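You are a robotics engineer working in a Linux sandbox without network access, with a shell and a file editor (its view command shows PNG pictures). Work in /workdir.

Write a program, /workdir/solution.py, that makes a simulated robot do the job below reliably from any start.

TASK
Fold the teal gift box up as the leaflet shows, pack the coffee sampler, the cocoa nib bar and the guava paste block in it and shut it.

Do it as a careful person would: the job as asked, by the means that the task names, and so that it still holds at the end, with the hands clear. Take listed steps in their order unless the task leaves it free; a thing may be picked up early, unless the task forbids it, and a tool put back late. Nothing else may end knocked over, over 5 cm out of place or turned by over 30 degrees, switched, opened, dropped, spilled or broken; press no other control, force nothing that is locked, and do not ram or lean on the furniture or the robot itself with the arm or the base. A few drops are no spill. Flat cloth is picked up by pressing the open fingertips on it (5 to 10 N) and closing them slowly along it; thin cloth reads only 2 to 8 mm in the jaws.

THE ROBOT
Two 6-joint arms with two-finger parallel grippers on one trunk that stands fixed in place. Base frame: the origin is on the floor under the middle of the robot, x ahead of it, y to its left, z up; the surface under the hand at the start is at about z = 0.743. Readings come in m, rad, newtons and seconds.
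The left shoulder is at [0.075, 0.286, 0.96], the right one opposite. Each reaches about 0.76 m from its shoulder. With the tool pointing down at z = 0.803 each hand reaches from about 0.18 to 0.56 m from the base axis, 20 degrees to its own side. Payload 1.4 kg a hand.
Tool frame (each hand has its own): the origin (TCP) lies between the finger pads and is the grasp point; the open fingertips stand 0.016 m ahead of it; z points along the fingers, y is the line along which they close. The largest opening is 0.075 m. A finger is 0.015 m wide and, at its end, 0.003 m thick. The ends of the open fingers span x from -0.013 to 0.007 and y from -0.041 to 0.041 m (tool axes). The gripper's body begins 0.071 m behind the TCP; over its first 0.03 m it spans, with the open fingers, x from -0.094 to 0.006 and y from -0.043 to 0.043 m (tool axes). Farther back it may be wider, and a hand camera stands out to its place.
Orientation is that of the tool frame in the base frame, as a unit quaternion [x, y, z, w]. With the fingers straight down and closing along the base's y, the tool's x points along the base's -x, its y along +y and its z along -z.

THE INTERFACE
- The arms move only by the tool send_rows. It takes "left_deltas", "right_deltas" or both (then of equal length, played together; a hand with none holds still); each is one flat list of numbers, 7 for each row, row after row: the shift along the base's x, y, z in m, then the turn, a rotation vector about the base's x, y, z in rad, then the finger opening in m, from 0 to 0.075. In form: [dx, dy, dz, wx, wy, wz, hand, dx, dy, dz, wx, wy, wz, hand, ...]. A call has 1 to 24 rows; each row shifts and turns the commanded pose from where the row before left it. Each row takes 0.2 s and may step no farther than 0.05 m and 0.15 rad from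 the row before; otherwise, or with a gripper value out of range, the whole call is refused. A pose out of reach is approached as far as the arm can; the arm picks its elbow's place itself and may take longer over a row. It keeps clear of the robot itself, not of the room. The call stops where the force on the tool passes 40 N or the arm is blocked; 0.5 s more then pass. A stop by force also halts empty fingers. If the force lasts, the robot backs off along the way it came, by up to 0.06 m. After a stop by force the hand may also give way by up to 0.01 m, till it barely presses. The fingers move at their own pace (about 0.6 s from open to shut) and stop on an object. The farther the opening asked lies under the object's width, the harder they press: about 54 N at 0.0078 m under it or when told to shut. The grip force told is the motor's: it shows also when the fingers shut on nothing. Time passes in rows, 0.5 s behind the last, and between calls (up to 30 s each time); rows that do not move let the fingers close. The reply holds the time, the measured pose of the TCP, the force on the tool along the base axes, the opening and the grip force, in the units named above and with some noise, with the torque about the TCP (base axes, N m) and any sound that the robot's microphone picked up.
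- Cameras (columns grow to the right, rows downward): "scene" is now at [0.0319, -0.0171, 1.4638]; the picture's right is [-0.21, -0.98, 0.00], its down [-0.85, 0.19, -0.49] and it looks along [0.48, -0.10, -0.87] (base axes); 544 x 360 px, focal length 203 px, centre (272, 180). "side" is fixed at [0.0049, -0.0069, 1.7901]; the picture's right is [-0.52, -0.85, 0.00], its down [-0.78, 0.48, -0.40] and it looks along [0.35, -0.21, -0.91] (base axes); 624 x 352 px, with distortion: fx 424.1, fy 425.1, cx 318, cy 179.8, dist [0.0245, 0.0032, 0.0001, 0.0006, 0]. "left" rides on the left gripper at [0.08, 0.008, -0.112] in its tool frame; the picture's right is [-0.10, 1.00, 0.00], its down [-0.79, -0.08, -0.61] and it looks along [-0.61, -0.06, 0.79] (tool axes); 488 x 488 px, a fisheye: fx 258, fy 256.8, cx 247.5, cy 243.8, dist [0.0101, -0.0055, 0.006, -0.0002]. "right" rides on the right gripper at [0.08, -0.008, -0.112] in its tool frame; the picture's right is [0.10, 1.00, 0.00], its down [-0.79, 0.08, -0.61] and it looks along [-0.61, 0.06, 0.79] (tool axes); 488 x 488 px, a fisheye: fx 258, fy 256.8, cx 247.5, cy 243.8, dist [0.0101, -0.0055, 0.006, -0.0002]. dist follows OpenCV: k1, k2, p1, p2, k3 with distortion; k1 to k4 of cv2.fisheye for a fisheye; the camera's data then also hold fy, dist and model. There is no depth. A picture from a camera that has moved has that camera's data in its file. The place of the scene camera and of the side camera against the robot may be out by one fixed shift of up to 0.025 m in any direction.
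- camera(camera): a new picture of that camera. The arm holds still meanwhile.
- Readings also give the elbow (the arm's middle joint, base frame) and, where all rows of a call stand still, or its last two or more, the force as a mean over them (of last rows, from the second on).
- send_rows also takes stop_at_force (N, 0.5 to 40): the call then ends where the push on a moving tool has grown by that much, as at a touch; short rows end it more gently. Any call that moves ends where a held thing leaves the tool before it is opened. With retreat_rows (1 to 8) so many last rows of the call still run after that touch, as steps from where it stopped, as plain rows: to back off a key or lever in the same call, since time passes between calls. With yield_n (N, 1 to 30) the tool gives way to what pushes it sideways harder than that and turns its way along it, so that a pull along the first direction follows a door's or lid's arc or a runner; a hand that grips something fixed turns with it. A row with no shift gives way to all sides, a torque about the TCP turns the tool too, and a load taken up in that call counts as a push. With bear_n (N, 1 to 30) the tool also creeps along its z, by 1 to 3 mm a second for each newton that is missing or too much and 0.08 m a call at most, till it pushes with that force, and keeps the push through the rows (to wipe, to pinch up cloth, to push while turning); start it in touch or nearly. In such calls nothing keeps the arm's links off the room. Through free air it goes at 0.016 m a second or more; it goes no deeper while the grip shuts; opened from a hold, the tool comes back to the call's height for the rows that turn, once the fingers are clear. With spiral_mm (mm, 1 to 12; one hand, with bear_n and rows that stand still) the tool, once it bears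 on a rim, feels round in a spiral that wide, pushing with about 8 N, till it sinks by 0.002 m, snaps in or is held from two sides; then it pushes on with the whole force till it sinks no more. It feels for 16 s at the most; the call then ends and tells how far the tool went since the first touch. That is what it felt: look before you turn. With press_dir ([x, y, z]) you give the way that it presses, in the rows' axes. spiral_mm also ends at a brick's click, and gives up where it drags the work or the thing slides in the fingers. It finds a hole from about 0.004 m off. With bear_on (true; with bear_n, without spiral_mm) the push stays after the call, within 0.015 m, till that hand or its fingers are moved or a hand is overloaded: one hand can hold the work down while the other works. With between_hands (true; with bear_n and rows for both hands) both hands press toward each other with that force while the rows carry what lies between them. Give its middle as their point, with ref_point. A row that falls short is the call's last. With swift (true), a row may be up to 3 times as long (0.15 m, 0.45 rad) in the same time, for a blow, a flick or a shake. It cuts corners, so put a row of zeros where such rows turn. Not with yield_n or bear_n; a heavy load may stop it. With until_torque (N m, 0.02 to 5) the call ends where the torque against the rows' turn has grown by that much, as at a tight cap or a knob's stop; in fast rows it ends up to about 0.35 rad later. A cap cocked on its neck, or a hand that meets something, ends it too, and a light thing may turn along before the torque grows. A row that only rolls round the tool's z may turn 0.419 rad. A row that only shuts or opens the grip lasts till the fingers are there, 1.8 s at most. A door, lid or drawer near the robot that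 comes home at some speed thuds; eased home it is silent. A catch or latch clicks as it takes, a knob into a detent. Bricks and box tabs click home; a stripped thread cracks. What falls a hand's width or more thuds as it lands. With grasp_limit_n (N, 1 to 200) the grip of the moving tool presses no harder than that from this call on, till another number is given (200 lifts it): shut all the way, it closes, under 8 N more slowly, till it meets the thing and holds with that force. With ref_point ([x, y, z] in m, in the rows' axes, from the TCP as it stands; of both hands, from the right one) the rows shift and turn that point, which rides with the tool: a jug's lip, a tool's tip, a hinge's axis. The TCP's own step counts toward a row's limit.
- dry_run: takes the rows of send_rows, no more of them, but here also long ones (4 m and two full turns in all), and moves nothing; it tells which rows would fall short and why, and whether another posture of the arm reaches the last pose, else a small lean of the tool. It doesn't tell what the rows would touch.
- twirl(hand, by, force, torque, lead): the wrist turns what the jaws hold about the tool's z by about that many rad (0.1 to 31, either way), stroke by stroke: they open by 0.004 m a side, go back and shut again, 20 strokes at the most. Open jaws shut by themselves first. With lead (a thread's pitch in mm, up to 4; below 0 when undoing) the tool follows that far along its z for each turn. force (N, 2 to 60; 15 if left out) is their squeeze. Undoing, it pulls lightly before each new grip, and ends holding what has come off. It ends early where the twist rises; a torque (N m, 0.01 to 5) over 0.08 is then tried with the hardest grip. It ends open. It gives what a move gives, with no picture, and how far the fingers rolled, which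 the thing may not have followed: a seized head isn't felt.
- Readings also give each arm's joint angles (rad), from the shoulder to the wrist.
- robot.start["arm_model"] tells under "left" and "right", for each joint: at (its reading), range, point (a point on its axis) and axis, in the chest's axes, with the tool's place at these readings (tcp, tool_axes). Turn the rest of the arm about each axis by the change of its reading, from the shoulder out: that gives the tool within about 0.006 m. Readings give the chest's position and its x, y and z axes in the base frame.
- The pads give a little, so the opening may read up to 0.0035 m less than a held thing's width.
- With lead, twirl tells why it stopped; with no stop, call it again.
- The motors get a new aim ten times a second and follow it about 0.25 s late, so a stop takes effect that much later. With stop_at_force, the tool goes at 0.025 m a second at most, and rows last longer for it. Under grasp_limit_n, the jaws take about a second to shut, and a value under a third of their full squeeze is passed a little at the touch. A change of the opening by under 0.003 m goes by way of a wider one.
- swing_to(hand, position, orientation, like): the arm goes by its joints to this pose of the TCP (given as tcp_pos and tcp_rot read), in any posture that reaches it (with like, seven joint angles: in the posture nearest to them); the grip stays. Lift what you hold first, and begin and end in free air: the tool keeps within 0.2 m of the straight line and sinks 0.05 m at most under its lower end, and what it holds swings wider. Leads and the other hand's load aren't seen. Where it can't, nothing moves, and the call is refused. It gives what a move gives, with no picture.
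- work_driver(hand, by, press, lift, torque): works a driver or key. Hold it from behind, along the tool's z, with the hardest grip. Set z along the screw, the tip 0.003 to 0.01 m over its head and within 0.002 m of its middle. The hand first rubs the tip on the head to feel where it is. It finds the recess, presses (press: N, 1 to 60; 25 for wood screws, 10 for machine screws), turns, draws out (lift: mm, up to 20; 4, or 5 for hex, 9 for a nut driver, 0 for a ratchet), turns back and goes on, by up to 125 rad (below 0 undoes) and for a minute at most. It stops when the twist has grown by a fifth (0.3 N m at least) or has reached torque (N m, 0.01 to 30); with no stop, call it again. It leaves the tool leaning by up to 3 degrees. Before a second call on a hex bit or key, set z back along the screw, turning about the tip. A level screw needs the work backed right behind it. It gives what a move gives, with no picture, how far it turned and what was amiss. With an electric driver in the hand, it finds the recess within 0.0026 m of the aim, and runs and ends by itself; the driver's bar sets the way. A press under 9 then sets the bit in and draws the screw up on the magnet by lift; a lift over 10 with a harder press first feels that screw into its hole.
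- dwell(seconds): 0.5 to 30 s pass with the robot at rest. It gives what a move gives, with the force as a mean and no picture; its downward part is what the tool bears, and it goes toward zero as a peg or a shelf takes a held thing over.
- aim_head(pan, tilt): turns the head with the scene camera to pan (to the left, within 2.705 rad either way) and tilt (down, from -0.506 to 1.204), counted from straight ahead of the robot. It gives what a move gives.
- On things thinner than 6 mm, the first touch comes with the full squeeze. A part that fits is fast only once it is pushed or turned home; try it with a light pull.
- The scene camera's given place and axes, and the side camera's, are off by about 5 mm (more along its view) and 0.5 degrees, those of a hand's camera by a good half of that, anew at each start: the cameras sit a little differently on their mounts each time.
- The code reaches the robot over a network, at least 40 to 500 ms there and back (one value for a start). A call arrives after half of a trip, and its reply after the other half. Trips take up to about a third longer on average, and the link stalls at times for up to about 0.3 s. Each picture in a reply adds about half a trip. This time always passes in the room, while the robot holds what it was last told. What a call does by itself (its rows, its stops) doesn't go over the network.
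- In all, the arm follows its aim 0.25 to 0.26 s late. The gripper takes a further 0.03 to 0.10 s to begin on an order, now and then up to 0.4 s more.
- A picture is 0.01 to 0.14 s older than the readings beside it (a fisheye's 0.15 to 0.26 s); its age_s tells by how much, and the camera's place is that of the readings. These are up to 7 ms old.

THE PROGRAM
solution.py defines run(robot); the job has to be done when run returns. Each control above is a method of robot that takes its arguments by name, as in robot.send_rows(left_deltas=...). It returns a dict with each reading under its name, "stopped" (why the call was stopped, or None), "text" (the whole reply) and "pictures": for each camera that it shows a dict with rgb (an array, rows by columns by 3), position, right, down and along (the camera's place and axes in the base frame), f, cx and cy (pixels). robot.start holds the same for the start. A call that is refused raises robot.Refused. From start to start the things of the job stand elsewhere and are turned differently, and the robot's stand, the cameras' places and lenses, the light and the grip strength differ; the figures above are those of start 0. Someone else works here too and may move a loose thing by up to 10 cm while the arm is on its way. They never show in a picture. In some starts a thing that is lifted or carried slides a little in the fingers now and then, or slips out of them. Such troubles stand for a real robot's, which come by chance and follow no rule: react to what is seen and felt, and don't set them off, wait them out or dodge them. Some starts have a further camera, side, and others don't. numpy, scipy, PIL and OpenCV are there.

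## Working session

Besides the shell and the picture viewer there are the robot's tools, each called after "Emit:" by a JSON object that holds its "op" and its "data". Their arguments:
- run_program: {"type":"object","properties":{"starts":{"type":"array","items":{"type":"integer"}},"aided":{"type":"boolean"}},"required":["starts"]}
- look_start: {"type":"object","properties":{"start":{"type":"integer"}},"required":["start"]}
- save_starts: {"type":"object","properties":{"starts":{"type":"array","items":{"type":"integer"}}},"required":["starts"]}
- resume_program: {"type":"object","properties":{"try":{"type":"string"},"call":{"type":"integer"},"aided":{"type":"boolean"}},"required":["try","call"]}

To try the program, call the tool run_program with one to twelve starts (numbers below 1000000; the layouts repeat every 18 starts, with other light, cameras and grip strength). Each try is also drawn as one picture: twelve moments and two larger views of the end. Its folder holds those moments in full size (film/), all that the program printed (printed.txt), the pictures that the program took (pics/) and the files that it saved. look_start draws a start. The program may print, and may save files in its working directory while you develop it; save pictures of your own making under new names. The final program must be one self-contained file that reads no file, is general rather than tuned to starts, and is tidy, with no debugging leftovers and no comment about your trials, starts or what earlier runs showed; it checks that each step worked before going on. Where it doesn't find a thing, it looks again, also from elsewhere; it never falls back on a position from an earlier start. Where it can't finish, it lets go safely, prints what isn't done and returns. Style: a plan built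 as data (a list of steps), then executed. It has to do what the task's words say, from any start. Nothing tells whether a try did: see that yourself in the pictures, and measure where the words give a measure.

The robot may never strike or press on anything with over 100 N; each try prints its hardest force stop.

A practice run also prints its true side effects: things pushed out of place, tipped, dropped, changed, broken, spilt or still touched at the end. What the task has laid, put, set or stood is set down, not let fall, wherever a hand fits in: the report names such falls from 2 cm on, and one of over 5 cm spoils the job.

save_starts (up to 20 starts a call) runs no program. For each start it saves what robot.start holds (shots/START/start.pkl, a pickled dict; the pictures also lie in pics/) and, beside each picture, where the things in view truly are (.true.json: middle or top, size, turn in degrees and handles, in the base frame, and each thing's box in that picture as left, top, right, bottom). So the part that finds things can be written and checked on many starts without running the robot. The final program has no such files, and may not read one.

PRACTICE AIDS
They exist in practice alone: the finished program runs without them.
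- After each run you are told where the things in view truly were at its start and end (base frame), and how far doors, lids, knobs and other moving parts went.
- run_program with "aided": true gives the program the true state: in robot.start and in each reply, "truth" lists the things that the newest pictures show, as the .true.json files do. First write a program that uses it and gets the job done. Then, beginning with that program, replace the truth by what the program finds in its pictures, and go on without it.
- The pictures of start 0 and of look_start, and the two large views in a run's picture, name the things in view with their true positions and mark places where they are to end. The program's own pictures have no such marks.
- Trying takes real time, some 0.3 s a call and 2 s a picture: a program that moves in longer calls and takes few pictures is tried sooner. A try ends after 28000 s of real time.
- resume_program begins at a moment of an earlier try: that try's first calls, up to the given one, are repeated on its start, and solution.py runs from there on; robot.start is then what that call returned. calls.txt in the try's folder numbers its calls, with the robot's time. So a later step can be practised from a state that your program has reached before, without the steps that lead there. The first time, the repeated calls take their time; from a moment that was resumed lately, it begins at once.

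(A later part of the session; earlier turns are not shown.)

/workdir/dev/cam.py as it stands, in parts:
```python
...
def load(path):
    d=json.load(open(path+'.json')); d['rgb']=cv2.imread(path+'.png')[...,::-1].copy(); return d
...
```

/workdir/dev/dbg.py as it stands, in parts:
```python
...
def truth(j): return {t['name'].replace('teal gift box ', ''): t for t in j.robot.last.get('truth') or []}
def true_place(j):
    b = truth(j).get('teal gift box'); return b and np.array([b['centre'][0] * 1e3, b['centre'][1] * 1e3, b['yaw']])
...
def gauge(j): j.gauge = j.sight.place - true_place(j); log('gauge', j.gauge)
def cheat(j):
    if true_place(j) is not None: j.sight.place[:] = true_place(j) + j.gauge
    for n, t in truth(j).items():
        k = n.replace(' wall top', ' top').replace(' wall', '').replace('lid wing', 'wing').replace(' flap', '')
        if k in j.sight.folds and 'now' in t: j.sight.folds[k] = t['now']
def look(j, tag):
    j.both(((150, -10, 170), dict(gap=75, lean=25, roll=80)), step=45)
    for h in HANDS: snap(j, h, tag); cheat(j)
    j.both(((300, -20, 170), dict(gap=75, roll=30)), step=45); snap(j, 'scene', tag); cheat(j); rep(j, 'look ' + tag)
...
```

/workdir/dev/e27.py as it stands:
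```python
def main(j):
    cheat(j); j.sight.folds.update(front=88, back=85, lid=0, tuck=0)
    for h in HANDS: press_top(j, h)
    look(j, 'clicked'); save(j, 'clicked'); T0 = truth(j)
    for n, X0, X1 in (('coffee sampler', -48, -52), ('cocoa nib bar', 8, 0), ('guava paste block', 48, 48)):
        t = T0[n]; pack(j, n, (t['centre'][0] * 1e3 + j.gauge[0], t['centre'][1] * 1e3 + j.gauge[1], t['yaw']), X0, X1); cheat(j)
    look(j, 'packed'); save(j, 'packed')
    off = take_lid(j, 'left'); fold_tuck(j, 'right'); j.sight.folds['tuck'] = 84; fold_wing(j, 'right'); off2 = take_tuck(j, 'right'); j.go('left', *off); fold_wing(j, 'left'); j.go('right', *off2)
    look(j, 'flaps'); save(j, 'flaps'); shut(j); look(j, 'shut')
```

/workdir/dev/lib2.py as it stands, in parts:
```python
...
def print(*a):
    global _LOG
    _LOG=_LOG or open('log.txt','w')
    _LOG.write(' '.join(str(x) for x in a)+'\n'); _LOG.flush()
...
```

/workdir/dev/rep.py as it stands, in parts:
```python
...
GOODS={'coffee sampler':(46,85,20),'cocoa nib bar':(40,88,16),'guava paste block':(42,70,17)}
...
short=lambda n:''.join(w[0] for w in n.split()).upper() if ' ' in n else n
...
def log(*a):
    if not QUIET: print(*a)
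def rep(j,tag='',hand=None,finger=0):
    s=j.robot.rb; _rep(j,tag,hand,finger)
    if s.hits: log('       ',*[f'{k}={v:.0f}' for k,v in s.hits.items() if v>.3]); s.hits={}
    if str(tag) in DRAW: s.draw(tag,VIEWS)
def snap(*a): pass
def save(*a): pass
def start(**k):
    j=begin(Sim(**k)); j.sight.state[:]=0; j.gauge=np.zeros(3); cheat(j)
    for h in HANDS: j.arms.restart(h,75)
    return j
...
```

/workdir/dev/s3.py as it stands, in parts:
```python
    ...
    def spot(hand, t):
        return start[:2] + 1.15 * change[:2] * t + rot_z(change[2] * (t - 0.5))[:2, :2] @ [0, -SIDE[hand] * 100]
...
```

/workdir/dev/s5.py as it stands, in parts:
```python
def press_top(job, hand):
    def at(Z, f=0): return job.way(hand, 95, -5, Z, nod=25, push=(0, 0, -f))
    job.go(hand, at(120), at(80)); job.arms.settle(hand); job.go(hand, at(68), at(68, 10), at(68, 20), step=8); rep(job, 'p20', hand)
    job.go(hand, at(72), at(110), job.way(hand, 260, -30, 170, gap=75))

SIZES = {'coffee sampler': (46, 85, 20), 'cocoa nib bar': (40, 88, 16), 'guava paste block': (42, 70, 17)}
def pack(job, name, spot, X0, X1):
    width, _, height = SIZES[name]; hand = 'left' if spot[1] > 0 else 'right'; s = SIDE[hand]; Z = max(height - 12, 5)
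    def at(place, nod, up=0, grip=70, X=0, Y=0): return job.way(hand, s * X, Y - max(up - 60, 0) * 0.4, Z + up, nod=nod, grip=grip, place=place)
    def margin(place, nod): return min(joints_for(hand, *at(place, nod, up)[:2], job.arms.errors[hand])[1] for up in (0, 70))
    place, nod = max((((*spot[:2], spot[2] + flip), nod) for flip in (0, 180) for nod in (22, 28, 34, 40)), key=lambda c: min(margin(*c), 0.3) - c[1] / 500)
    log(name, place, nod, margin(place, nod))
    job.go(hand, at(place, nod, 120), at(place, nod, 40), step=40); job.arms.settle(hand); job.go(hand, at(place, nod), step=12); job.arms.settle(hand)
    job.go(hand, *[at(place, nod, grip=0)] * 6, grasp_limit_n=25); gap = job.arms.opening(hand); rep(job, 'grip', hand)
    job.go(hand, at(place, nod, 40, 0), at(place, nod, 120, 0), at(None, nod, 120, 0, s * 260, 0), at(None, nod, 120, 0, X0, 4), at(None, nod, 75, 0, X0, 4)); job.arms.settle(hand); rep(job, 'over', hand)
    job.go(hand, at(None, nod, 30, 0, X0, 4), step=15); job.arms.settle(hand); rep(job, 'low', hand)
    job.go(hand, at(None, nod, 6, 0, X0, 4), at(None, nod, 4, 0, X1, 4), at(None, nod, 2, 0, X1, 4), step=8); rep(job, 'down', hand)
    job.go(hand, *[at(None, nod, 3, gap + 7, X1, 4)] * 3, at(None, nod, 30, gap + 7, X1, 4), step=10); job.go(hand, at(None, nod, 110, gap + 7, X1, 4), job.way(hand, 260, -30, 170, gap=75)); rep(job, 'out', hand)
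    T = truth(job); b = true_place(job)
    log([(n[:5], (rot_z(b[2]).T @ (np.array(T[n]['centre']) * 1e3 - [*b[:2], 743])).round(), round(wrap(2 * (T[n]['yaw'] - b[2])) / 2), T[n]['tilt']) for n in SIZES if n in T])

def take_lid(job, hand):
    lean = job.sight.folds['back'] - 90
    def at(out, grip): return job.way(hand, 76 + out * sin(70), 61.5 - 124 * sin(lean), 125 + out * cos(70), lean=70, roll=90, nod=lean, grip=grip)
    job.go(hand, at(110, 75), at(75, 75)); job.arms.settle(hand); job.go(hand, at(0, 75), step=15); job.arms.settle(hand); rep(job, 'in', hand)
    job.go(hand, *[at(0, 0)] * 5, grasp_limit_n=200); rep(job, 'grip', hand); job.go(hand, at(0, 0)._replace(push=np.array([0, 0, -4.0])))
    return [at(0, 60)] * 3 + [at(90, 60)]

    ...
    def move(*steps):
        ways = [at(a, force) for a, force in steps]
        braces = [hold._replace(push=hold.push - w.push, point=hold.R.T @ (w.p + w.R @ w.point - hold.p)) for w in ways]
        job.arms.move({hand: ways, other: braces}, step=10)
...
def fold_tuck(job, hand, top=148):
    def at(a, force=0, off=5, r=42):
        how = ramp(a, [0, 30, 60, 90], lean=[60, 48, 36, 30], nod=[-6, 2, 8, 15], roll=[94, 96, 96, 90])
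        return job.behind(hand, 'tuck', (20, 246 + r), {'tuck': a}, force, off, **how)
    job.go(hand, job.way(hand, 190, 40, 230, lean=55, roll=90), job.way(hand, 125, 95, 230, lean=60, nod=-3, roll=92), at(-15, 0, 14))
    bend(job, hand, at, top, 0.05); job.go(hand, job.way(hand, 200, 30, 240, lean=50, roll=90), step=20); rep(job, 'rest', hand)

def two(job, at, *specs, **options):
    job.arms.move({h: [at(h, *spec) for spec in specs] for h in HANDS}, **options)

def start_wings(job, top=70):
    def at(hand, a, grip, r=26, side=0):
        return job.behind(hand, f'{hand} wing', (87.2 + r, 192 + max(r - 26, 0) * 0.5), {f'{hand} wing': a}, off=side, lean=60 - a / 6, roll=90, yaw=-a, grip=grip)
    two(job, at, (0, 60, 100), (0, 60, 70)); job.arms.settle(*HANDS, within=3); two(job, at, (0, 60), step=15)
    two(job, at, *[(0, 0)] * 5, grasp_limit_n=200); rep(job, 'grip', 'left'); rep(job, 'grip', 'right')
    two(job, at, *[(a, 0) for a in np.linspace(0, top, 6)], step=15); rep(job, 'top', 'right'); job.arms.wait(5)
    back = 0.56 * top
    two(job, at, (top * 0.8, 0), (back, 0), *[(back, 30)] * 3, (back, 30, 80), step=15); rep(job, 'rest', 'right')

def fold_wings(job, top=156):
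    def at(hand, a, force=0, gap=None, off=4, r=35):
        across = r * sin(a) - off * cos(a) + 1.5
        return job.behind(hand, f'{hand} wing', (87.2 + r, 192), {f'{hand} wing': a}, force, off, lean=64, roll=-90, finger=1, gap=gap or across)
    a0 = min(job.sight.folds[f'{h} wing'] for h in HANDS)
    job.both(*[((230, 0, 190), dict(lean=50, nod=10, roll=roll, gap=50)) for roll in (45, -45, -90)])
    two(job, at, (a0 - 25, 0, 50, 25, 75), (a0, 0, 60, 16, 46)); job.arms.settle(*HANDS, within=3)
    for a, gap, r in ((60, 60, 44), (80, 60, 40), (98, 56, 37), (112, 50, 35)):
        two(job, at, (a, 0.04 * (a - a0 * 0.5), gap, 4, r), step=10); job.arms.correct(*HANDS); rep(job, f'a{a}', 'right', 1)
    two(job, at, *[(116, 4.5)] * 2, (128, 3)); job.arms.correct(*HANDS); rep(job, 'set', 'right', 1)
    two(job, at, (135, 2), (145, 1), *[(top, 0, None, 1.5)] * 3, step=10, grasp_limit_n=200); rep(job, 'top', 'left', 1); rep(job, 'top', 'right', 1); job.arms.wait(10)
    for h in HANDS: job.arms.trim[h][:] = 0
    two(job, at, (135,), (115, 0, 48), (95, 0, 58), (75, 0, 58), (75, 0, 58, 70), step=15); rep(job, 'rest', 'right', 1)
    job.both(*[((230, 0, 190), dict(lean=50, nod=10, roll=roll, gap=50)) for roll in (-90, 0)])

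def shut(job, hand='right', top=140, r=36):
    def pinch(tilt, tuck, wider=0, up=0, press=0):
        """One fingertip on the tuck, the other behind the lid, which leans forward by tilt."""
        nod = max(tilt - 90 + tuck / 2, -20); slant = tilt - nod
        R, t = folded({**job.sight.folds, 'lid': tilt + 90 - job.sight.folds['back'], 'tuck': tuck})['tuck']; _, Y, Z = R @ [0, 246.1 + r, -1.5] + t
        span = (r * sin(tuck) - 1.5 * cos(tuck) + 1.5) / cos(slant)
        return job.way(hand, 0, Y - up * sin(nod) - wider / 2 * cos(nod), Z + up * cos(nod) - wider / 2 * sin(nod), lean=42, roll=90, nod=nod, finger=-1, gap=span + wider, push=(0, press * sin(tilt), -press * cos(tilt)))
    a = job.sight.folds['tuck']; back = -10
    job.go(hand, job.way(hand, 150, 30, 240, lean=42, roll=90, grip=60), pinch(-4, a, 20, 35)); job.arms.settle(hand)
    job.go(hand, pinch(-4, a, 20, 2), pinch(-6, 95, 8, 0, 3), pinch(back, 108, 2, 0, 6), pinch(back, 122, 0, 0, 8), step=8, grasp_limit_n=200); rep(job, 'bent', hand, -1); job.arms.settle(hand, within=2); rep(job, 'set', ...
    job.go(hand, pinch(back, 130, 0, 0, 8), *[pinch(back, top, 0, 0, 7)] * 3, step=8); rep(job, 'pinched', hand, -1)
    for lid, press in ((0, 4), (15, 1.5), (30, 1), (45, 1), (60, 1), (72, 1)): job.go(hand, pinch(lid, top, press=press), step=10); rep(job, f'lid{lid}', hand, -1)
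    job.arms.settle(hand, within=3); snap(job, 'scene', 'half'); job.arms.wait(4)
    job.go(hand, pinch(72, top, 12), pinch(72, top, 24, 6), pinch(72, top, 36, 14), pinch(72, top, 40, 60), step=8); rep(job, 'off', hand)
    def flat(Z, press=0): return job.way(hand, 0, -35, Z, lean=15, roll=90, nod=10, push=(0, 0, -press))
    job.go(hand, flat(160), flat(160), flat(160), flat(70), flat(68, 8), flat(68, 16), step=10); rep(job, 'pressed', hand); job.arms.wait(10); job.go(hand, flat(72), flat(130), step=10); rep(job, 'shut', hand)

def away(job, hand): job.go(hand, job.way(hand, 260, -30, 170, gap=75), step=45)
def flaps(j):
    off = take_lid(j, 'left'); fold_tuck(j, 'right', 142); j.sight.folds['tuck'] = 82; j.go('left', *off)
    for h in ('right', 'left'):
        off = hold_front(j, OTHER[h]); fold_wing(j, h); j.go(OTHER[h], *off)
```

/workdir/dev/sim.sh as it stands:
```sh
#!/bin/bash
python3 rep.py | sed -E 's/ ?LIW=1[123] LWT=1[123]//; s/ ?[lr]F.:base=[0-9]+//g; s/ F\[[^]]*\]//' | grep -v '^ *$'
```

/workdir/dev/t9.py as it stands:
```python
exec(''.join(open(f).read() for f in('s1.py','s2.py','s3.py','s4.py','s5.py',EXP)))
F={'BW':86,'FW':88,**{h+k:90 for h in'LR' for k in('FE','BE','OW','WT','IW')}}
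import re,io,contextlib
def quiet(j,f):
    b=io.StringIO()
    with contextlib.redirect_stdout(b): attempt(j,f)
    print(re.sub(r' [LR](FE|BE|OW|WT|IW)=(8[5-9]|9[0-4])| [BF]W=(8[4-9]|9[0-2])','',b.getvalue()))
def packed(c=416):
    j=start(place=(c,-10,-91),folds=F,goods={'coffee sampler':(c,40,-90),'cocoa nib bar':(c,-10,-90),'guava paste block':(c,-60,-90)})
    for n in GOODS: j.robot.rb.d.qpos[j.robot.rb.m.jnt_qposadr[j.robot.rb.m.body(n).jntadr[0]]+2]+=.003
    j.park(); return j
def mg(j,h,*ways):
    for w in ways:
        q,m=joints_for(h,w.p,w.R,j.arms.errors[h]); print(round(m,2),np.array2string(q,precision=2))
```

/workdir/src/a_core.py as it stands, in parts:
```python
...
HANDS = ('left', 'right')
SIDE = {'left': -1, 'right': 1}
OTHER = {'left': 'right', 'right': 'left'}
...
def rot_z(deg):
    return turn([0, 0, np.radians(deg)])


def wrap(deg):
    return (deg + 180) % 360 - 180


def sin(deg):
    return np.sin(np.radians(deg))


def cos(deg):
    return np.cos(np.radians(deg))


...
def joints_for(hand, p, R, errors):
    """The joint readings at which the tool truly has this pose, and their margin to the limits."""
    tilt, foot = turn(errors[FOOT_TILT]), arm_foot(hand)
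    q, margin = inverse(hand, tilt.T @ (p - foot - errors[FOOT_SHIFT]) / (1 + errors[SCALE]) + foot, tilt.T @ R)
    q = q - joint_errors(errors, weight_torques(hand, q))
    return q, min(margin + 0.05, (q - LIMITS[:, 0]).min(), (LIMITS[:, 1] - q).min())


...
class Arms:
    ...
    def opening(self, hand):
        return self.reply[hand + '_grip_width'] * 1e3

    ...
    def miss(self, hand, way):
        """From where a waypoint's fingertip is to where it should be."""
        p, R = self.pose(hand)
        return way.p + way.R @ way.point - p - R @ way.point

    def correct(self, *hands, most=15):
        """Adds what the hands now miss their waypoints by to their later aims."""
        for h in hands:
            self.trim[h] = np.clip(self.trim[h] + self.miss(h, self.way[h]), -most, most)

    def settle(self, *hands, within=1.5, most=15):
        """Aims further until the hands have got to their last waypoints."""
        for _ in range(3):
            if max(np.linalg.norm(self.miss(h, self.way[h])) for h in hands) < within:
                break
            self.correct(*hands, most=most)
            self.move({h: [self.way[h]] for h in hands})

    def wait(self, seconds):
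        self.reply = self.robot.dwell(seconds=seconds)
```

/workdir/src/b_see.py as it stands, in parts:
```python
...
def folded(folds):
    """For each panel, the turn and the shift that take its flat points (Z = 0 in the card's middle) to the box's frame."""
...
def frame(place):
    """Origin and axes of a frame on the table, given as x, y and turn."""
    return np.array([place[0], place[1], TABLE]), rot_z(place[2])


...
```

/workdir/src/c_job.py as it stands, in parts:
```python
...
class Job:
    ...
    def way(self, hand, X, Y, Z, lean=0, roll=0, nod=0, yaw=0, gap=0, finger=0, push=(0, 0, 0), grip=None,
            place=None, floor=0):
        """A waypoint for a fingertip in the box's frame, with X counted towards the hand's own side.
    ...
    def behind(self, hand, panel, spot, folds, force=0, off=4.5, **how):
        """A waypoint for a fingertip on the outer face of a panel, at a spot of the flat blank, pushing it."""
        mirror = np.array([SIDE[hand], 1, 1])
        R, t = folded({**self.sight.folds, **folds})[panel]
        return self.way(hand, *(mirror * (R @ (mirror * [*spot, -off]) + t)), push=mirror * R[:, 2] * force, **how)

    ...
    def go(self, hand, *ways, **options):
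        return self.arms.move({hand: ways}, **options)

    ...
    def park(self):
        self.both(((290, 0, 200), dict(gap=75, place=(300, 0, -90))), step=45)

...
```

```bash
cd /workdir/dev; python3 - <<'E'
s=open('s5.py').read()
s=s.replace("""        return job.behind(hand, f'{hand} wing', (87.2 + r, 192), {f'{hand} wing': a}, force, off, lean=64, roll=-90, finger=1, gap=gap or across)""","""        way = job.behind(hand, f'{hand} wing', (87.2 + r, 192), {f'{hand} wing': a}, 0, off, lean=64, roll=-90, finger=1, gap=gap or across)
        return way._replace(push=frame(job.sight.place)[1][:, 0] * -SIDE[hand] * force)""")
s=s.replace("*[(116, 4.5)] * 2, (128, 3))","*[(116, 5)] * 2, (128, 6))").replace("(135, 2), (145, 1), *[(top, 0, None, 1.5)] * 3, step=10, grasp_limit_n=200);","(135, 6), (145, 6), *[(top, 5, None, 1.5)] * 3, step=10, grasp_limit_n=200); job.arms.settle(*HANDS, within=3);")
s=s.replace("pinch(-4, a, 20, 35))","pinch(-4, a, 20, 24))").replace("job.way(hand, 150, 30, 240, lean=42, roll=90, grip=60)","job.way(hand, 170, 25, 225, lean=42, roll=90, grip=60)")
open('s5.py','w').write(s)
E
sed -i 's/packed(380)/packed(360)/' /tmp/b.in; sed -i 's/packed(400)/packed(360)/' /tmp/a.in
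./sim.sh </tmp/a.in >/tmp/a.out & ./sim.sh </tmp/b.in >/tmp/b.out; wait; tail -n +9 /tmp/a.out; cat /tmp/b.out
```

```text
        rF+:RLW=2 lF+:LLW=1
12 a80 r[100  33 135] g60 box[364 -10 -88] LLW=74 lid=3 RLW=77 TF=82
        rF+:RLW=4 lF+:LLW=4
13 a98 r[ 87  34 135] g56 box[364 -11 -88] LLW=97 lid=4 RLW=97 TF=82
        rF+:RLW=5 lF+:LLW=7
14 a112 r[ 78  37 135] g50 box[364 -12 -88] LLW=111 lid=5 RLW=112 TF=82
        rF+:RLW=6 lF+:LLW=7
15 set r[ 68  41 135] g32 box[365 -11 -90] LLW=129 lid=4 RLW=129 TF=82
        rF+:RLW=10 lF+:LLW=10 lF-:lid=2 rF-:lid=1
19 top l[ 51  51 133] g19 box[369  -9 -91] LLW=158 RLW=158 TF=82
        lF-:lid=14 rF+:RLW=16 lF+:LLW=17 rF-:lid=12
19 top r[ 50  51 134] g19 box[369  -9 -91] LLW=158 RLW=158 TF=82
21 rest r[164  55 133] g58 box[371  -9 -90] LLW=93 RLW=93 TF=82
        lF-:lid=16 rF-:lid=16 rF+:RLW=16 lF+:LLW=16
3 bent r[ -2  35 173] g34 box[365  -7 -90] LLW=92 lid=14 RLW=92 TF=117
        rF-:TF=7 rF+:lid=6
6 set r[ -1  48 172] g35 box[377  -7 -91] LLW=92 lid=13 RLW=92 TF=119
        rF+:lid=3 rF-:TF=7
7 pinched r[ -5  59 169] g28 box[379  -4 -90] LLW=92 lid=11 RLW=92 TF=132
        rF+:lid=18 rF-:TF=14
8 lid0 r[ -6  50 168] g29 box[379  -2 -91] LLW=92 lid=13 RLW=92 TF=129
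        rF+:lid=10 rF-:TF=10
9 lid15 r[ -7  27 161] g29 box[381  -2 -91] LLW=92 lid=19 RLW=92 TF=126
        rF+:lid=11 rF-:TF=10
10 lid30 r[ -8   6 146] g29 box[386  -1 -91] LLW=92 lid=32 RLW=92 TF=120
        rF+:lid=12 rF-:TF=9
11 lid45 r[ -7  -9 124] g29 box[394  -2 -91] LLW=92 lid=48 RLW=92 TF=111
        rF+:lid=11 rF-:TF=9
12 lid60 r[ -7 -18 103] g29 box[397  -2 -91] LLW=92 lid=60 RLW=92 TF=105
        rF+:lid=6 rF-:TF=7
13 lid72 r[ -7 -21  84] g29 box[399  -2 -91] LLW=92 lid=69 RLW=92 TF=101
        rF+:lid=5 rF-:TF=5
18 off r[ 10 -77 110] g67 box[396  -6 -90] LLW=92 lid=42 RLW=92 TF=82
        rF+:lid=5 rF-:TF=4
20 pressed r[ 38 -73  26] g-3 box[396  -6 -90] LLW=92 lid=47 RLW=92 TF=86
        rpalm:TF=1
22 shut r[  1 -39 127] g-3 box[396  -6 -90] LLW=92 lid=42 RLW=92 TF=82
        rpalm:TF=1
```

```bash
cd /workdir/dev; python3 - <<'E'
s=open('s5.py').read()
i=s.index('def shut'); k=s.index("def away")
s=s[:i]+'''def shut(job, hand='right', top=140, r=36):
    def pinch(tilt, tuck, wider=0, up=0, press=0):
        """One fingertip on the tuck, the other behind the lid, which leans forward by tilt."""
        nod = max(tilt - 90 + tuck / 2, -20); slant = tilt - nod
        R, t = folded({**job.sight.folds, 'lid': tilt + 90 - job.sight.folds['back'], 'tuck': tuck})['tuck']; _, Y, Z = R @ [0, 246.1 + r, -1.5] + t
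        span = (r * sin(tuck) - 1.5 * cos(tuck) + 1.5) / cos(slant)
        return job.way(hand, 10, Y - up * sin(nod) - wider / 2 * cos(nod), Z + up * cos(nod) - wider / 2 * sin(nod) + 4 * cos(nod), lean=42, roll=90, nod=nod, finger=-1, gap=span + wider, push=(0, press * sin(tilt), -press * cos(tilt)))
    def stop(off, force=0, out=0): return job.way(OTHER[hand], out, 69 + off, 42 + out * 0.5, lean=60, roll=90, nod=-12, yaw=8, push=(0, -force, 0))
    def both(*specs):
        ways = [pinch(*spec) for spec in specs]; B = frame(job.sight.place)[1]
        job.arms.move({hand: ways, OTHER[hand]: [stop(0, max(w.push @ B[:, 1], 0)) for w in ways]}, step=8)
    a = job.sight.folds['tuck']; back = -3
    job.arms.move({hand: [job.way(hand, 170, 25, 225, lean=42, roll=90, grip=60), pinch(0, a, 20, 24)], OTHER[hand]: [stop(12, 0, 150), stop(12)]}); job.arms.settle(*HANDS)
    both((0, a, 20, 2), (back, 95, 8, 0, 3), (back, 108, 2, 0, 6), (back, 122, 0, 0, 8)); rep(job, 'bent', hand, -1); job.arms.settle(*HANDS, within=2); rep(job, 'set', hand, -1)
    both((back, 130, 0, 0, 8), *[(back, top, 0, 0, 7)] * 3); rep(job, 'pinched', hand, -1)
    for lid in (15, 30, 45, 60, 72): both((lid, top, 0, 0, 5)); rep(job, f'lid{lid} {job.arms.miss(hand, job.arms.way[hand]).round()}', hand, -1); job.arms.correct(*HANDS)
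    snap(job, 'scene', 'half'); job.arms.wait(3)
    both((72, top, 12, 0, 3), (72, top, 24, 6), (72, top, 36, 14), (72, top, 40, 60)); rep(job, 'off', hand)
    job.go(OTHER[hand], stop(12), stop(12, 0, 150))
    def flat(Z, press=0): return job.way(hand, 0, -35, Z, lean=15, roll=90, nod=10, push=(0, 0, -press))
    job.go(hand, flat(170), flat(170), flat(170), flat(70), flat(68, 8), flat(68, 16), step=10); rep(job, 'pressed', hand); job.arms.wait(10); job.go(hand, flat(72), flat(130), step=10); rep(job, 'shut', hand)

'''+s[k:]
open('s5.py','w').write(s)
E
sed 's/packed(360)/packed(350)/; s/shut(j)/shut(j,top=148)/' /tmp/b.in > /tmp/c.in
./sim.sh </tmp/c.in >/tmp/a.out & ./sim.sh </tmp/b.in >/tmp/b.out; wait; cat /tmp/b.out /tmp/a.out | sed 's/ [LR]LW=92//g'
```

```text
5 bent r[ 13  23 172] g35 box[349 -64 -99] lid=15 TF=117
        lpalm:lid=2 lpalm:LLW=6 lF-:LOW=6 lF-:BW=2 lF-2:lid=2 lF-3:lid=2 rF-:TF=7
8 set r[ 17  30 172] g35 box[358 -77 -92] tilt1 z0.7474 lid=14 TF=120
        rF-:TF=8 lF-:BW=4
9 pinched r[ 18  41 168] g29 box[358 -77 -91] lid=9 TF=133
        lF-:BW=3 rF-:TF=10 rF+:lid=14 lF-2:lid=0 lF-3:lid=0
10 lid15 [ 6.  7. -3.] r[ 17  12 157] g29 box[358 -77 -91] tilt1 z0.7462 lid=23 TF=133
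        lF-:BW=3 rF+:lid=6 rF-:TF=10
11 lid30 [-1. -0.  0.] r[ 10  -1 138] g29 box[351 -71 -96] lid=30 TF=142
        lF-:BW=7 rF+:lid=13 rF-:TF=11
12 lid45 [-1. -3.  2.] r[  7 -16 116] g29 box[351 -71 -96] lid=44 TF=145
        lF-:BW=8 rF+:lid=5 rF-:TF=10
13 lid60 [-1. -4.  2.] r[  6 -27  92] g29 box[352 -71 -96] lid=60 TF=145
        lF-:BW=6 rF+:lid=6 rF-:TF=9 rcam:lid=5 lF-:LOW=2 lF+:BW=2 lcam:table=2
14 lid72 [-0. -4.  1.] r[  6 -30  73] g29 box[352 -71 -96] lid=72 TF=145
        lcam:table=5 lF+:BW=5 lF-:BW=4 rcam:lid=7 rF+:lid=5 rF-:TF=8 lF-:LOW=2
16 off r[ 11 -65 125] g67 box[354 -74 -98] lid=41 TF=85
        lcam:table=13 lF+:BW=6 rcam:lid=7 rF+:lid=3 rF-:TF=8 lF-:LOW=4
19 pressed r[ 31 -68  32] g-3 box[ 375  -76 -104] lid=64 TF=86
        lcam:table=5 lF+:BW=1 rF-:TF=2 rF+:TF=2 rpalm:TF=3 rpalm:lid=2
21 shut r[ -1 -36 130] g-3 box[ 375  -75 -104] lid=41 TF=85
        rpalm:TF=3 rF+2:TF=1
5 bent r[ 13  23 172] g35 box[340 -64 -98] lid=15 TF=117
        lpalm:LLW=12 lF-:LOW=7 lF-:BW=2 lF-2:lid=2 lF-3:lid=2 rF-:TF=7
8 set r[ 17  30 172] g35 box[346 -75 -93] tilt1 z0.7474 lid=13 TF=120
        lF-:BW=4 rF-:TF=8
9 pinched r[ 18  43 168] g25 box[348 -77 -92] tilt1 z0.7464 lid=8 TF=139
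        lF-:BW=3 rF-:TF=18 rF+:lid=25 lF-2:lid=2 lF-3:lid=2
10 lid15 [ 8.  7. -5.] r[ 17  14 157] g25 box[349 -77 -91] tilt1 z0.7467 lid=23 TF=139
        lF-:BW=4 rF+:lid=10 rF-:TF=12 lF-2:lid=2 lF-3:lid=2 lF+:BW=0
11 lid30 [ 2. -4. -2.] r[  7   0 139] g25 box[344 -73 -95] tilt3 z0.75 lid=38 TF=145
        lF-:BW=6 rF+:lid=20 rF-:TF=14
12 lid45 [-13.   7.   4.] r[ 17   0 114] g25 box[352 -80 -89] lid=47 TF=153
        lF-:BW=9 rF+:lid=17 rF-:TF=12 rcam:lid=14
13 lid60 [-7.  5.  2.] r[ 15 -15  94] g25 box[348 -79 -91] lid=60 TF=153
        lF-:BW=7 rcam:lid=5 rF+:lid=10 rF-:TF=9 lF+:BW=8
14 lid72 [-2.  5. -2.] r[ 15 -24  78] g24 box[347 -78 -91] lid=67 TF=153
        lF+:BW=7 rcam:lid=7 rF+:lid=13 rF-:TF=9 lcam:table=6
16 off r[  4 -70 122] g63 box[345 -70 -91] lid=38 TF=90
        lcam:table=6 lF+:BW=7 rcam:lid=5 rF+:lid=12 rF-:TF=9 rF+2:lid=1 rF-3:platform=2
19 pressed r[ -3 -45  67] g-3 box[364 -68 -96] lid=48 TF=99
        lcam:table=11 rF-3:platform=3 rF-:TF=2 rF-:FW=9 rF+:FW=9 rF+:TF=1
21 shut r[ -4 -38 130] g-3 box[364 -68 -96] lid=38 TF=90
        rF-:FW=9 rF+:FW=9 rF+:TF=1
```

```bash
cd /workdir/dev; python3 - <<'E'
s=open('s5.py').read()
i=s.index('def shut'); k=s.index("def away")
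s=s[:i]+'''def shut(job, hand='right', top=138):
    def on(panel, spot, tilt, tuck):
        R, t = folded({**job.sight.folds, 'lid': tilt + 90 - job.sight.folds['back'], 'tuck': tuck})[panel]
        return (R @ [0, spot, -1.5] + t)[1:]
    def pinch(tilt, tuck, press=0, r=34, wider=0, up=0):
        """One fingertip on the tuck, the other behind the lid, which leans forward by tilt."""
        nod = max(tilt - 90 + tuck / 2, -20); Y, Z = on('tuck', 246.1 + r, tilt, tuck) + (up + 4) * np.array([-sin(nod), cos(nod)]) - wider / 2 * np.array([cos(nod), sin(nod)])
        span = (r * sin(tuck) - 1.5 * cos(tuck) + 1.5) / cos(tilt - nod)
        return job.way(hand, 10, Y, Z, lean=42, roll=90, nod=nod, finger=-1, gap=span + wider, push=(0, press * sin(tilt), -press * cos(tilt)))
    def flat(tilt, nod, gap, press, up=0):
        Y, Z = on('lid', 246.1 - 24, tilt, 0)
        return job.way(hand, 10, Y, Z + 4 + up, lean=42, roll=90, nod=nod, finger=1, gap=gap, push=(0, -press * cos(tilt), -press * sin(tilt)))
    def stop(off, force=0, out=0, up=0): return job.way(OTHER[hand], 20 + out, 69 + off, 42 + out * 0.3 + up, lean=52, roll=90, nod=-14, yaw=10, push=(0, -force, 0))
    def both(*ways):
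        B = frame(job.sight.place)[1]
        job.arms.move({hand: ways, OTHER[hand]: [stop(0, max(w.push @ B[:, 1], 0)) for w in ways]}, step=8)
    a = job.sight.folds['tuck']; back = -3
    job.arms.move({hand: [job.way(hand, 170, 25, 225, lean=42, roll=90, grip=60), pinch(0, a, wider=20, up=24)], OTHER[hand]: [stop(10, 0, 180, 60), stop(22, 0, 110), stop(14)]}); job.arms.settle(*HANDS)
    both(pinch(0, a, wider=20, up=2), pinch(back, 95, 3, wider=8), pinch(back, 108, 6, wider=2), pinch(back, 122, 8)); rep(job, 'bent', hand, -1); job.arms.correct(*HANDS)
    both(pinch(back, 130, 8), *[pinch(back, top, 7)] * 3); rep(job, 'pinched', hand, -1); job.arms.correct(*HANDS)
    for lid in (15, 30, 45, 60, 72): both(pinch(lid, top, 5)); rep(job, f'lid{lid} {job.arms.miss(hand, job.arms.way[hand]).round()}', hand, -1); job.arms.correct(*HANDS)
    snap(job, 'scene', 'half')
    both(pinch(73, 125, 2, 30), pinch(74, 112, 0, 22)); rep(job, 'eased', hand, -1)
    both(flat(74, 30, 34, 2), flat(75, 12, 60, 3)); rep(job, 'off', hand, 1)
    both(flat(82, 12, 60, 5), flat(90, 12, 60, 10), flat(90, 12, 60, 16)); rep(job, 'pressed', hand, 1); job.arms.wait(10)
    job.arms.move({hand: [flat(90, 12, 60, 0, 4), flat(90, 12, 60, 0, 70)], OTHER[hand]: [stop(14), stop(22, 0, 110), stop(10, 0, 180, 60)]}, step=15); rep(job, 'shut', hand)

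'''+s[k:]
open('s5.py','w').write(s)
E
sed 's/packed(360)/packed(345)/; s/shut(j)/j.sight.place[:2]+=[-4,3]; shut(j)/' /tmp/b.in > /tmp/c.in
./sim.sh </tmp/c.in >/tmp/a.out & ./sim.sh </tmp/b.in >/tmp/b.out; wait; cat /tmp/b.out /tmp/a.out | sed 's/ [LR]LW=92//g'
```

```text
unreachable [(16, array([438., 207., 910.]), [-0.0, 0.77, 1.18, 1.57, 0.74, -1.7]), (17, array([447., 202., 907.]), [0.0, 0.87, 1.04, 1.69, 0.73, -1.85])] 28
TROUBLE the left hand cannot reach 5
1 trouble  box[360  -9 -90] TF=82
unreachable [(17, array([428., 205., 907.]), [-0.0, 0.78, 1.2, 1.62, 0.73, -1.85])] 28
TROUBLE the left hand cannot reach 5
1 trouble  box[345  -9 -90] TF=82
```

```bash
cd /workdir/dev; python3 - <<'E'
s=open('s5.py').read()
s=s.replace("lean=52, roll=90, nod=-14, yaw=10, push","lean=52, roll=90, nod=np.interp(out, [0, 110], [-15, 0]), yaw=np.interp(out, [0, 110], [8, 0]), push")
s=s.replace("[stop(10, 0, 180, 60), stop(22, 0, 110), stop(14)]","[stop(0, 0, 180, 60), stop(34, 0, 110), stop(30, 0, 40), stop(14)]").replace("[stop(14), stop(22, 0, 110), stop(10, 0, 180, 60)]","[stop(14), stop(30, 0, 40), stop(34, 0, 110), stop(0, 0, 180, 60)]")
open('s5.py','w').write(s)
E
./sim.sh </tmp/c.in >/tmp/a.out & ./sim.sh </tmp/b.in >/tmp/b.out; wait; cat /tmp/b.out /tmp/a.out | sed 's/ [LR]LW=92//g'
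```

```text
4 bent r[  9  22 179] g34 box[362  -9 -87] BW=83 lid=29 TF=92
        lpalm:lid=3 rF-:TF=12
5 pinched r[  8  34 173] g28 box[356 -12 -82] tilt18 z0.7629 lid=47 TF=93
        lpalm:lid=2 rF-:TF=13 lF+:BW=3 lF-:BW=3
6 lid15 [-14.  -5.  -7.] r[  5  32 164] g28 box[337 -24 -70] tilt38 z0.7818 lid=62 TF=93
        lF-:BW=5 rF-:TF=11 lF+:BW=5
7 lid30 [2. 9. 5.] r[ 19  -5 136] g28 box[336 -26 -68] tilt44 z0.7861 lid=89 TF=97
        lF+:BW=3 rF-:TF=11 lF+:lid=6
8 lid45 [-42.  -3. -30.] r[  6  23 150] g26 box[339 -24 -68] tilt48 z0.7895 lid=76 TF=98
        lF+:lid=6 rF-:TF=11
9 lid60 [-37.   2. -41.] r[ 12   6 138] g26 box[340 -24 -68] tilt50 z0.7905 lid=87 TF=102
        lF+:lid=7 rF-:TF=11 rF-:FW=1
10 lid72 [-37.   2. -62.] r[ 12   3 138] g25 box[338 -24 -68] tilt47 z0.7889 lid=85 TF=104
        rF-:FW=1 lF+:lid=7 rF-:TF=12
11 eased r[-11 -58  89] g27 box[360  12 -82] FW=83 lid=71 TF=95
        rF-:FW=17 lF+:lid=7 rF-:TF=14 rF+:lid=2
12 off r[  3 -34  90] g60 box[358  12 -82] lid=79 TF=96
        rF+:lid=4
13 pressed r[-12 -35  87] g60 box[356  21 -85] LLW=97 lid=81 TF=95
        rF+:lid=40
15 shut r[  7 -65 131] g60 box[352  24 -86] lid=53 TF=82
        rF+:lid=96
7 bent r[ 15  31 172] g34 box[335 -59 -97] lid=13 TF=119
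        lpalm:lid=9 lpalm:LLW=7 lF+:BW=3 rF-:TF=9 rF+:lid=6
8 pinched r[ 17  41 170] g28 box[333 -60 -97] lid=8 TF=130
        rF-:TF=13 rF+:lid=17 lF+:BW=3
9 lid15 [ 4.  4. -2.] r[ 14  14 159] g29 box[333 -61 -96] lid=24 TF=131
        lF+:BW=3 rF+:lid=7 rF-:TF=10
10 lid30 [-3. -4.  0.] r[  6  -1 140] g29 box[327 -57 -99] lid=33 TF=140
        lF+:BW=5 rF+:lid=11 rF-:TF=10 lF-:BW=3
11 lid45 [-6. -4. -1.] r[  6 -15 121] g29 box[328 -60 -97] tilt1 z0.7457 lid=48 TF=141
        lF+:BW=8 lF-:BW=2 rF+:lid=10 rF-:TF=10
12 lid60 [ 0. -5. -1.] r[  5 -32  97] g29 box[327 -61 -97] lid=61 TF=142
        lF+:BW=8 rF+:lid=12 rF-:TF=9 rcam:lid=7
13 lid72 [ 4. -4.  2.] r[  6 -40  73] g29 box[324 -62 -96] lid=77 TF=142
        lF+:BW=6 rF+:lid=12 rF-:TF=9 rcam:lid=7
14 eased r[ 10 -40  89] g29 box[ 329  -69 -100] lid=62 TF=138
        lF+:BW=6 rcam:lid=6 rF+:lid=18 rF-:TF=13 lF+:LOW=1
15 off r[ 12 -11 105] g60 box[334 -70 -99] FW=83 lid=65 TF=98
        rF+:lid=13 rF-:TF=9 rcam:lid=7 lF+:LOW=3
16 pressed r[  7 -14  86] g61 box[337 -63 -99] lid=79 TF=96
        rF+:lid=32 lF+:LOW=6
18 shut r[ 14 -54 136] g60 box[333 -63 -98] lid=50 TF=83
        rF+:lid=24 lF+:LOW=4 lF+:BW=3
```

```bash
cd /workdir/dev; python3 - <<'E'
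s=open('s5.py').read()
s=s.replace("20 + out, 69 + off, 42 + out * 0.3 + up, lean=52, roll=90, nod=np.interp(out, [0, 110], [-15, 0]), yaw=np.interp(out, [0, 110], [8, 0]), push","35 + out, 71 + off, 45 + out * 0.3 + up, lean=58, nod=-3, yaw=5, push")
s=s.replace("[stop(0, 0, 180, 60), stop(34, 0, 110), stop(30, 0, 40), stop(14)]","[stop(-20, 0, 170, 60), stop(18, 0, 100), stop(14)]").replace("[stop(14), stop(30, 0, 40), stop(34, 0, 110), stop(0, 0, 180, 60)]","[stop(14), stop(18, 0, 100), stop(-20, 0, 170, 60)]")
open('s5.py','w').write(s)
E
./sim.sh </tmp/c.in >/tmp/a.out & ./sim.sh </tmp/b.in >/tmp/b.out; wait; cat /tmp/b.out /tmp/a.out | sed 's/ [LR]LW=92//g'
```

```text
4 bent r[  8  30 174] g33 box[361  -8 -89] lid=15 TF=115
        lF+:BW=1 rF-:TF=7 lF-:BW=1 rF+:lid=2
5 pinched r[  5  44 173] g28 box[359  -7 -88] lid=8 TF=126
        lF+:BW=2 lF-:BW=1 rF+:lid=19 rF-:TF=15
6 lid15 [-4. -4. -9.] r[  6  22 165] g28 box[357  -9 -85] lid=18 TF=128
        lF+:BW=3 rF+:lid=2 rF-:TF=9
7 lid30 [-11.  -4.  -5.] r[  6   7 146] g29 box[351 -10 -83] tilt8 z0.7528 lid=38 TF=134
        lF+:BW=3 rF+:lid=10 rF-:TF=11 lF-:BW=2
8 lid45 [-5.  0. -4.] r[ 10 -15 124] g29 box[354 -11 -83] tilt3 z0.748 lid=50 TF=136
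        lF+:BW=7 lF-:BW=3 rF+:lid=14 rF-:TF=9
9 lid60 [ 0. -1. -3.] r[  9 -32  98] g29 box[361  -7 -83] lid=58 TF=135
        lF+:BW=4 rF+:lid=14 rF-:TF=9
10 lid72 [-2.  3. -1.] r[ 13 -33  76] g29 box[366 -10 -82] lid=70 TF=135
        lF+:BW=4 rF+:lid=14 rF-:TF=9
11 eased r[ 12 -46  81] g29 box[361  -8 -83] lid=70 TF=124
        lF+:BW=9 rF+:lid=17 rF-:TF=11
12 off r[ 10 -24  92] g60 box[364  -5 -84] lid=76 TF=97
        rF+:lid=14 rF-:TF=9
13 pressed r[ -2 -25  88] g60 box[362   2 -85] lid=79 TF=95
        rF+:lid=32
15 shut r[ 12 -60 131] g60 box[357   3 -87] lid=52 TF=82
        rF+:lid=60
4 bent r[  9  30 173] g33 box[344  -9 -88] lid=16 TF=114
        lF+:BW=2 rF-:TF=7 rF+:lid=2
5 pinched r[  7  42 173] g28 box[340  -9 -87] lid=10 TF=125
        rF+:lid=18 rF-:TF=14 lF+:BW=3
6 lid15 [-4. -4. -8.] r[  6  22 165] g28 box[338 -11 -85] lid=18 TF=128
        rF+:lid=4 rF-:TF=9 lF+:BW=3
7 lid30 [-9. -5. -5.] r[  5   6 146] g29 box[333  -9 -83] tilt7 z0.7526 lid=39 TF=134
        lF+:BW=4 rF+:lid=11 rF-:TF=9 lF-:BW=3
8 lid45 [-7. -1. -4.] r[  9 -14 124] g29 box[334 -12 -83] tilt5 z0.7502 lid=52 TF=136
        lF+:BW=4 lF-:BW=1 rF+:lid=14 rF-:TF=9
9 lid60 [ 1. -2. -3.] r[  8 -32  99] g29 box[341  -8 -84] lid=59 TF=136
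        lF+:BW=4 rF+:lid=14 rF-:TF=9
10 lid72 [-1.  2. -1.] r[ 11 -34  76] g29 box[347 -10 -82] lid=70 TF=135
        lF+:BW=4 rF+:lid=15 rF-:TF=9
11 eased r[ 12 -46  81] g29 box[343  -8 -83] lid=70 TF=123
        lF+:BW=5 rF+:lid=14 rF-:TF=10
12 off r[ 11 -23  93] g60 box[346  -7 -84] FW=83 lid=76 TF=97
        rF+:lid=14 rF-:TF=9
13 pressed r[ -2 -23  88] g60 box[345   1 -85] lid=79 TF=95
        rF+:lid=35
15 shut r[ 12 -61 131] g60 box[339   4 -86] lid=53 TF=82
        rF+:lid=72
```

```bash
cd /workdir/dev; cat >> t9.py <<'E'
def contacts(j):
    s=j.robot.rb; f=np.zeros(6); o={}
    for k,(a,b) in enumerate(s.d.contact.geom):
        mujoco.mj_contactForce(s.m,s.d,k,f); key=short(s.names[a])+':'+short(s.names[b]); o[key]=o.get(key,0)+f[0]
    print('CONTACTS',{k:round(v,1) for k,v in o.items() if v>.5})
E
./sim.sh <<'EOF' | tail -8
EXP='e27.py'; exec(open('t9.py').read())
F.update(TF=82,LLW=92,RLW=92)
r0=rep
def rep(j,tag='',*a):
    r0(j,tag,*a)
    if tag in('off','pressed'): contacts(j)
def m(j):
    j.sight.folds.update(front=88, back=86, lid=0, tuck=82)
    shut(j)
quiet(packed(355), m)
EOF
```

```text
12 off r[ 10 -23  94] g60 box[358  -5 -84] LLW=92 lid=75 RLW=92 TF=97
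        rF+:lid=14 rF-:TF=10
CONTACTS {'table:base': np.float64(4.6), 'base:RBE': np.float64(1.3), 'base:LBE': np.float64(1.3), 'CNB:base': np.float64(0.5), 'GPB:base': np.float64(0.6), 'FW:TF': np.float64(1.7), 'RFE:RWT': np.float64(0.5), 'LFE:LWT': np.float64(0.5), 'lid:rF+0': np.float64(2.7)}
13 pressed r[ -2 -25  88] g60 box[356   2 -85] LLW=92 lid=79 RLW=92 TF=95
        rF+:lid=34
CONTACTS {'table:base': np.float64(32.0), 'CS:base': np.float64(32.3), 'FW:TF': np.float64(1.8), 'RFE:RWT': np.float64(1.4), 'LFE:LWT': np.float64(1.2), 'lid:rF+0': np.float64(28.4), 'CS:LLW': np.float64(31.8)}
15 shut r[ 11 -60 132] g60 box[351   4 -86] LLW=92 lid=52 RLW=92 TF=82
        rF+:lid=33
```

```bash
cd /workdir/dev; python3 - <<'E'
s=open('s5.py').read()
i=s.index('def pack'); k=s.index('def take_lid')
s=s[:i]+'''def pack(job, name, spot, X0, X1, tilt):
    width, _, height = SIZES[name]; hand = 'left' if spot[1] > 0 else 'right'; s = SIDE[hand]; Z = max(height - 12, 5)
    def at(place, nod, up=0, grip=70, X=0, Y=0, lean=0):
        return job.way(hand, s * X, Y - max(up - 60, 0) * 0.4, Z + up + abs(sin(lean)) * width / 2, nod=nod, lean=s * lean, grip=grip, place=place)
    def margin(place, nod): return min(joints_for(hand, *at(place, nod, up)[:2], job.arms.errors[hand])[1] for up in (0, 70))
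    place, nod = max((((*spot[:2], spot[2] + flip), nod) for flip in (0, 180) for nod in (22, 28, 34, 40)), key=lambda c: min(margin(*c), 0.3) - c[1] / 500)
    log(name, place, nod, margin(place, nod))
    job.go(hand, at(place, nod, 120), at(place, nod, 40), step=40); job.arms.settle(hand); job.go(hand, at(place, nod), step=12); job.arms.settle(hand)
    job.go(hand, *[at(place, nod, grip=0)] * 6, grasp_limit_n=25); gap = job.arms.opening(hand); rep(job, 'grip', hand)
    def put(up, grip, X): return at(None, nod, up, grip, X, 4, tilt)
    job.go(hand, at(place, nod, 40, 0), at(place, nod, 120, 0), at(None, nod, 120, 0, s * 260, 0), put(120, 0, X0), put(75, 0, X0)); job.arms.settle(hand); rep(job, 'over', hand); snap(job, hand, 'over')
    job.go(hand, put(30, 0, X0), step=15); job.arms.settle(hand); rep(job, 'low', hand)
    job.go(hand, put(7, 0, X0), put(5, 0, X1), put(3, 0, X1), step=8); rep(job, 'down', hand)
    job.go(hand, *[put(3, gap + 7, X1)] * 3, put(30, gap + 7, X1 + 27 * sin(tilt)), step=10); job.go(hand, put(110, gap + 7, X1 + 60 * sin(tilt)), job.way(hand, 260, -30, 170, gap=75)); rep(job, 'out', hand)
    T = truth(job); b = true_place(job)
    log([(n[:5], (rot_z(b[2]).T @ (np.array(T[n]['centre']) * 1e3 - [*b[:2], 743])).round(), round(wrap(2 * (T[n]['yaw'] - b[2])) / 2), T[n]['tilt']) for n in SIZES if n in T])

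'''+s[k:]
s=s.replace("""    def at(hand, a, grip, r=26, side=0):
        return job.behind(hand, f'{hand} wing', (87.2 + r, 192 + max(r - 26, 0) * 0.5), {f'{hand} wing': a}, off=side, lean=60 - a / 6, roll=90, yaw=-a, grip=grip)""","""    def at(hand, a, grip, r=26, up=0, place=None):
        return job.behind(hand, f'{hand} wing', (87.2 + r, 192 + up + max(r - 26, 0) * 0.5), {f'{hand} wing': a}, off=0, lean=60 - a / 6, roll=90, yaw=-a, grip=grip, place=place)""")
s=s.replace("""    two(job, at, *[(a, 0) for a in np.linspace(0, top, 6)], step=15)""","""    near = np.array([358, 0, -90]); two(job, at, (0, 0, 26, 4), (0, 0, 26, 4, near), (0, 0, 26, 0, near), step=12); job.sight.place[:] = near; rep(job, 'moved', 'right')
    two(job, at, *[(a, 0) for a in np.linspace(0, top, 6)], step=15)""")
open('s5.py','w').write(s)
open('e27.py','w').write('''def main(j):
    cheat(j); j.sight.folds.update(front=88, back=85, lid=0, tuck=0)
    for h in HANDS: press_top(j, h)
    look(j, 'clicked'); save(j, 'clicked'); T0 = truth(j)
    for n, X0, X1, tilt in (('coffee sampler', -44, -47, 9), ('cocoa nib bar', 16, -1, 0), ('guava paste block', 50, 48, -9)):
        t = T0[n]; pack(j, n, (t['centre'][0] * 1e3 + j.gauge[0], t['centre'][1] * 1e3 + j.gauge[1], t['yaw']), X0, X1, tilt); cheat(j)
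    look(j, 'packed'); save(j, 'packed')
    off = take_lid(j, 'left'); fold_tuck(j, 'right', 140); j.sight.folds['tuck'] = 80; j.go('left', *off); look(j, 'tuck'); save(j, 'tuck')
    start_wings(j); j.sight.folds.update({'left wing': 40, 'right wing': 40}); cheat(j); save(j, 'w1'); fold_wings(j)
    look(j, 'flaps'); save(j, 'flaps'); shut(j); look(j, 'shut')
''')
s=open('t9.py').read()
s=s.replace("'coffee sampler':(c,40,-90),'cocoa nib bar':(c,-10,-90),'guava paste block':(c,-60,-90)","'coffee sampler':(c,35,-90),'cocoa nib bar':(c,-10,-90),'guava paste block':(c,-53,-90)")
open('t9.py','w').write(s)
E
grep -n "coffee\|cocoa\|guava" /workdir/runs/049*/printed.txt | head; cat > /tmp/a.in <<'EOF'
EXP='e27.py'; exec(open('t9.py').read())
import json
T={t['name']:t for f in glob.glob('/workdir/shots/4/pics/*.true.json') for t in json.load(open(f))['things']}
G={n:(T[n]['centre'][0]*1e3,T[n]['centre'][1]*1e3,T[n]['yaw']) for n in GOODS}; print(G)
j=start(place=(416,-10,-91),folds=F,goods=G); j.park()
quiet(j, main)
EOF
time ./sim.sh </tmp/a.in | sed 's/ [LR]LW=92//g'
```

```text
{'coffee sampler': (506.0, 228.0, -143.0), 'cocoa nib bar': (626.0, 323.0, -95.0), 'guava paste block': (291.0, -434.0, -54.0)}
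3 p20 l[95 -6 71] g-3 box[416  -9 -90]
        lF+:LWT=14 lF-:LWT=17
6 p20 r[95 -5 71] g-3 box[416  -9 -89]
        lF+:LWT=14 lF-:LWT=17 rF-:RWT=13 rF+:RWT=11
9 look clicked  box[418  -8 -88]
        rF-:RWT=13 rF+:RWT=11
coffee sampler (np.float64(506.0), np.float64(228.0), np.float64(-143.0)) 22 0.8659955353239094
12 grip l[235  94   8] g46 box[419  -7 -87]
        lF+:CS=10 lF-:CS=10
15 over l[44 -2 87] g46 box[421  -6 -86]
        lF+:CS=10 lF-:CS=10
16 low l[44  4 41] g46 box[421  -6 -86]
        lF+:CS=10 lF-:CS=10
17 down l[47  3 14] g46 box[421  -6 -86]
        lF+:CS=10 lF-:CS=10
19 out l[260 -30 170] g75 box[422  -5 -85]
        lF+:CS=10 lF-:CS=10
[('coffe', array([-46.,   2.,  13.]), 1, 0), ('cocoa', array([-313.,  227.,    8.]), -9, 0), ('guava', array([ 418., -163.,    8.]), 32, 0)]
cocoa nib bar (np.float64(626.0), np.float64(323.0), np.float64(-95.0)) 22 0.46623345580314063
22 grip l[313 227   5] g40 box[423  -4 -85]
        lF+:CNB=10 lF-:CNB=10
26 over l[-16  -2  80] g40 box[425  -3 -84]
        lF+:CNB=9 lF-:CNB=9
27 low l[-16   4  35] g40 box[425  -3 -83]
        lF+:CNB=5 lF-:CNB=5
28 down l[0 4 8] g40 box[426  -2 -83]
        lF+:CNB=5 lF-:CNB=5 lF+:CS=1
30 out l[259 -30 170] g75 box[428  -1 -82]
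        lF+:CNB=5 lF-:CNB=5 lF+:CS=1
[('coffe', array([-51.,   2.,  13.]), -2, 0), ('cocoa', array([ 2.,  0., 11.]), -2, 0), ('guava', array([ 410., -194.,    8.]), 28, 0)]
guava paste block (np.float64(291.0), np.float64(-434.0), np.float64(-54.0)) 22 0.60336126229438
34 grip r[ 410 -194    5] g42 box[430   0 -80]
        rF-:GPB=10 rF+:GPB=10
37 over r[50 -2 83] g42 box[433   3 -78]
        rF-:GPB=9 rF+:GPB=10
38 low r[50  3 38] g42 box[434   3 -78]
        rF-:GPB=5 rF+:GPB=5
39 down r[48  4 11] g42 box[434   4 -78]
        rF-:GPB=5 rF+:GPB=5
41 out r[260 -30 170] g75 box[435   4 -77]
        rF-:GPB=5 rF+:GPB=5
[('coffe', array([-50.,   2.,  13.]), -2, 0), ('cocoa', array([ 1.,  1., 11.]), -3, 0), ('guava', array([53., -7., 12.]), -8, 0)]
43 look packed  box[435   5 -77]
47 in l[ 76  71 126] g75 box[436   6 -76]
48 grip l[ 76  71 126] g3 box[436   6 -77]
        lF+:lid=4 lF-:lid=6 lF+:LLW=5 lF+2:LLW=92 lF+3:LLW=2 lF-:LLW=3 lF-2:LLW=2 lF-3:LLW=82
unreachable [(9, array([ 508., -219.,  964.]), [0.02, 0.83, 0.76, 1.57, 0.89, -1.42]), (10, array([ 511., -210.,  968.]), [0.02, 0.9, 0.64, 1.67, 0.82, -1.53])] 21
TROUBLE the right hand cannot reach 346
49 trouble  box[436   6 -77]
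        lF+:lid=4 lF-:lid=5 lF+:LLW=3 lF+2:LLW=2 lF+3:LLW=2 lF-:LLW=3 lF-2:LLW=2 lF-3:LLW=2
real	0m19.118s
user	0m18.866s
sys	0m0.170s
```

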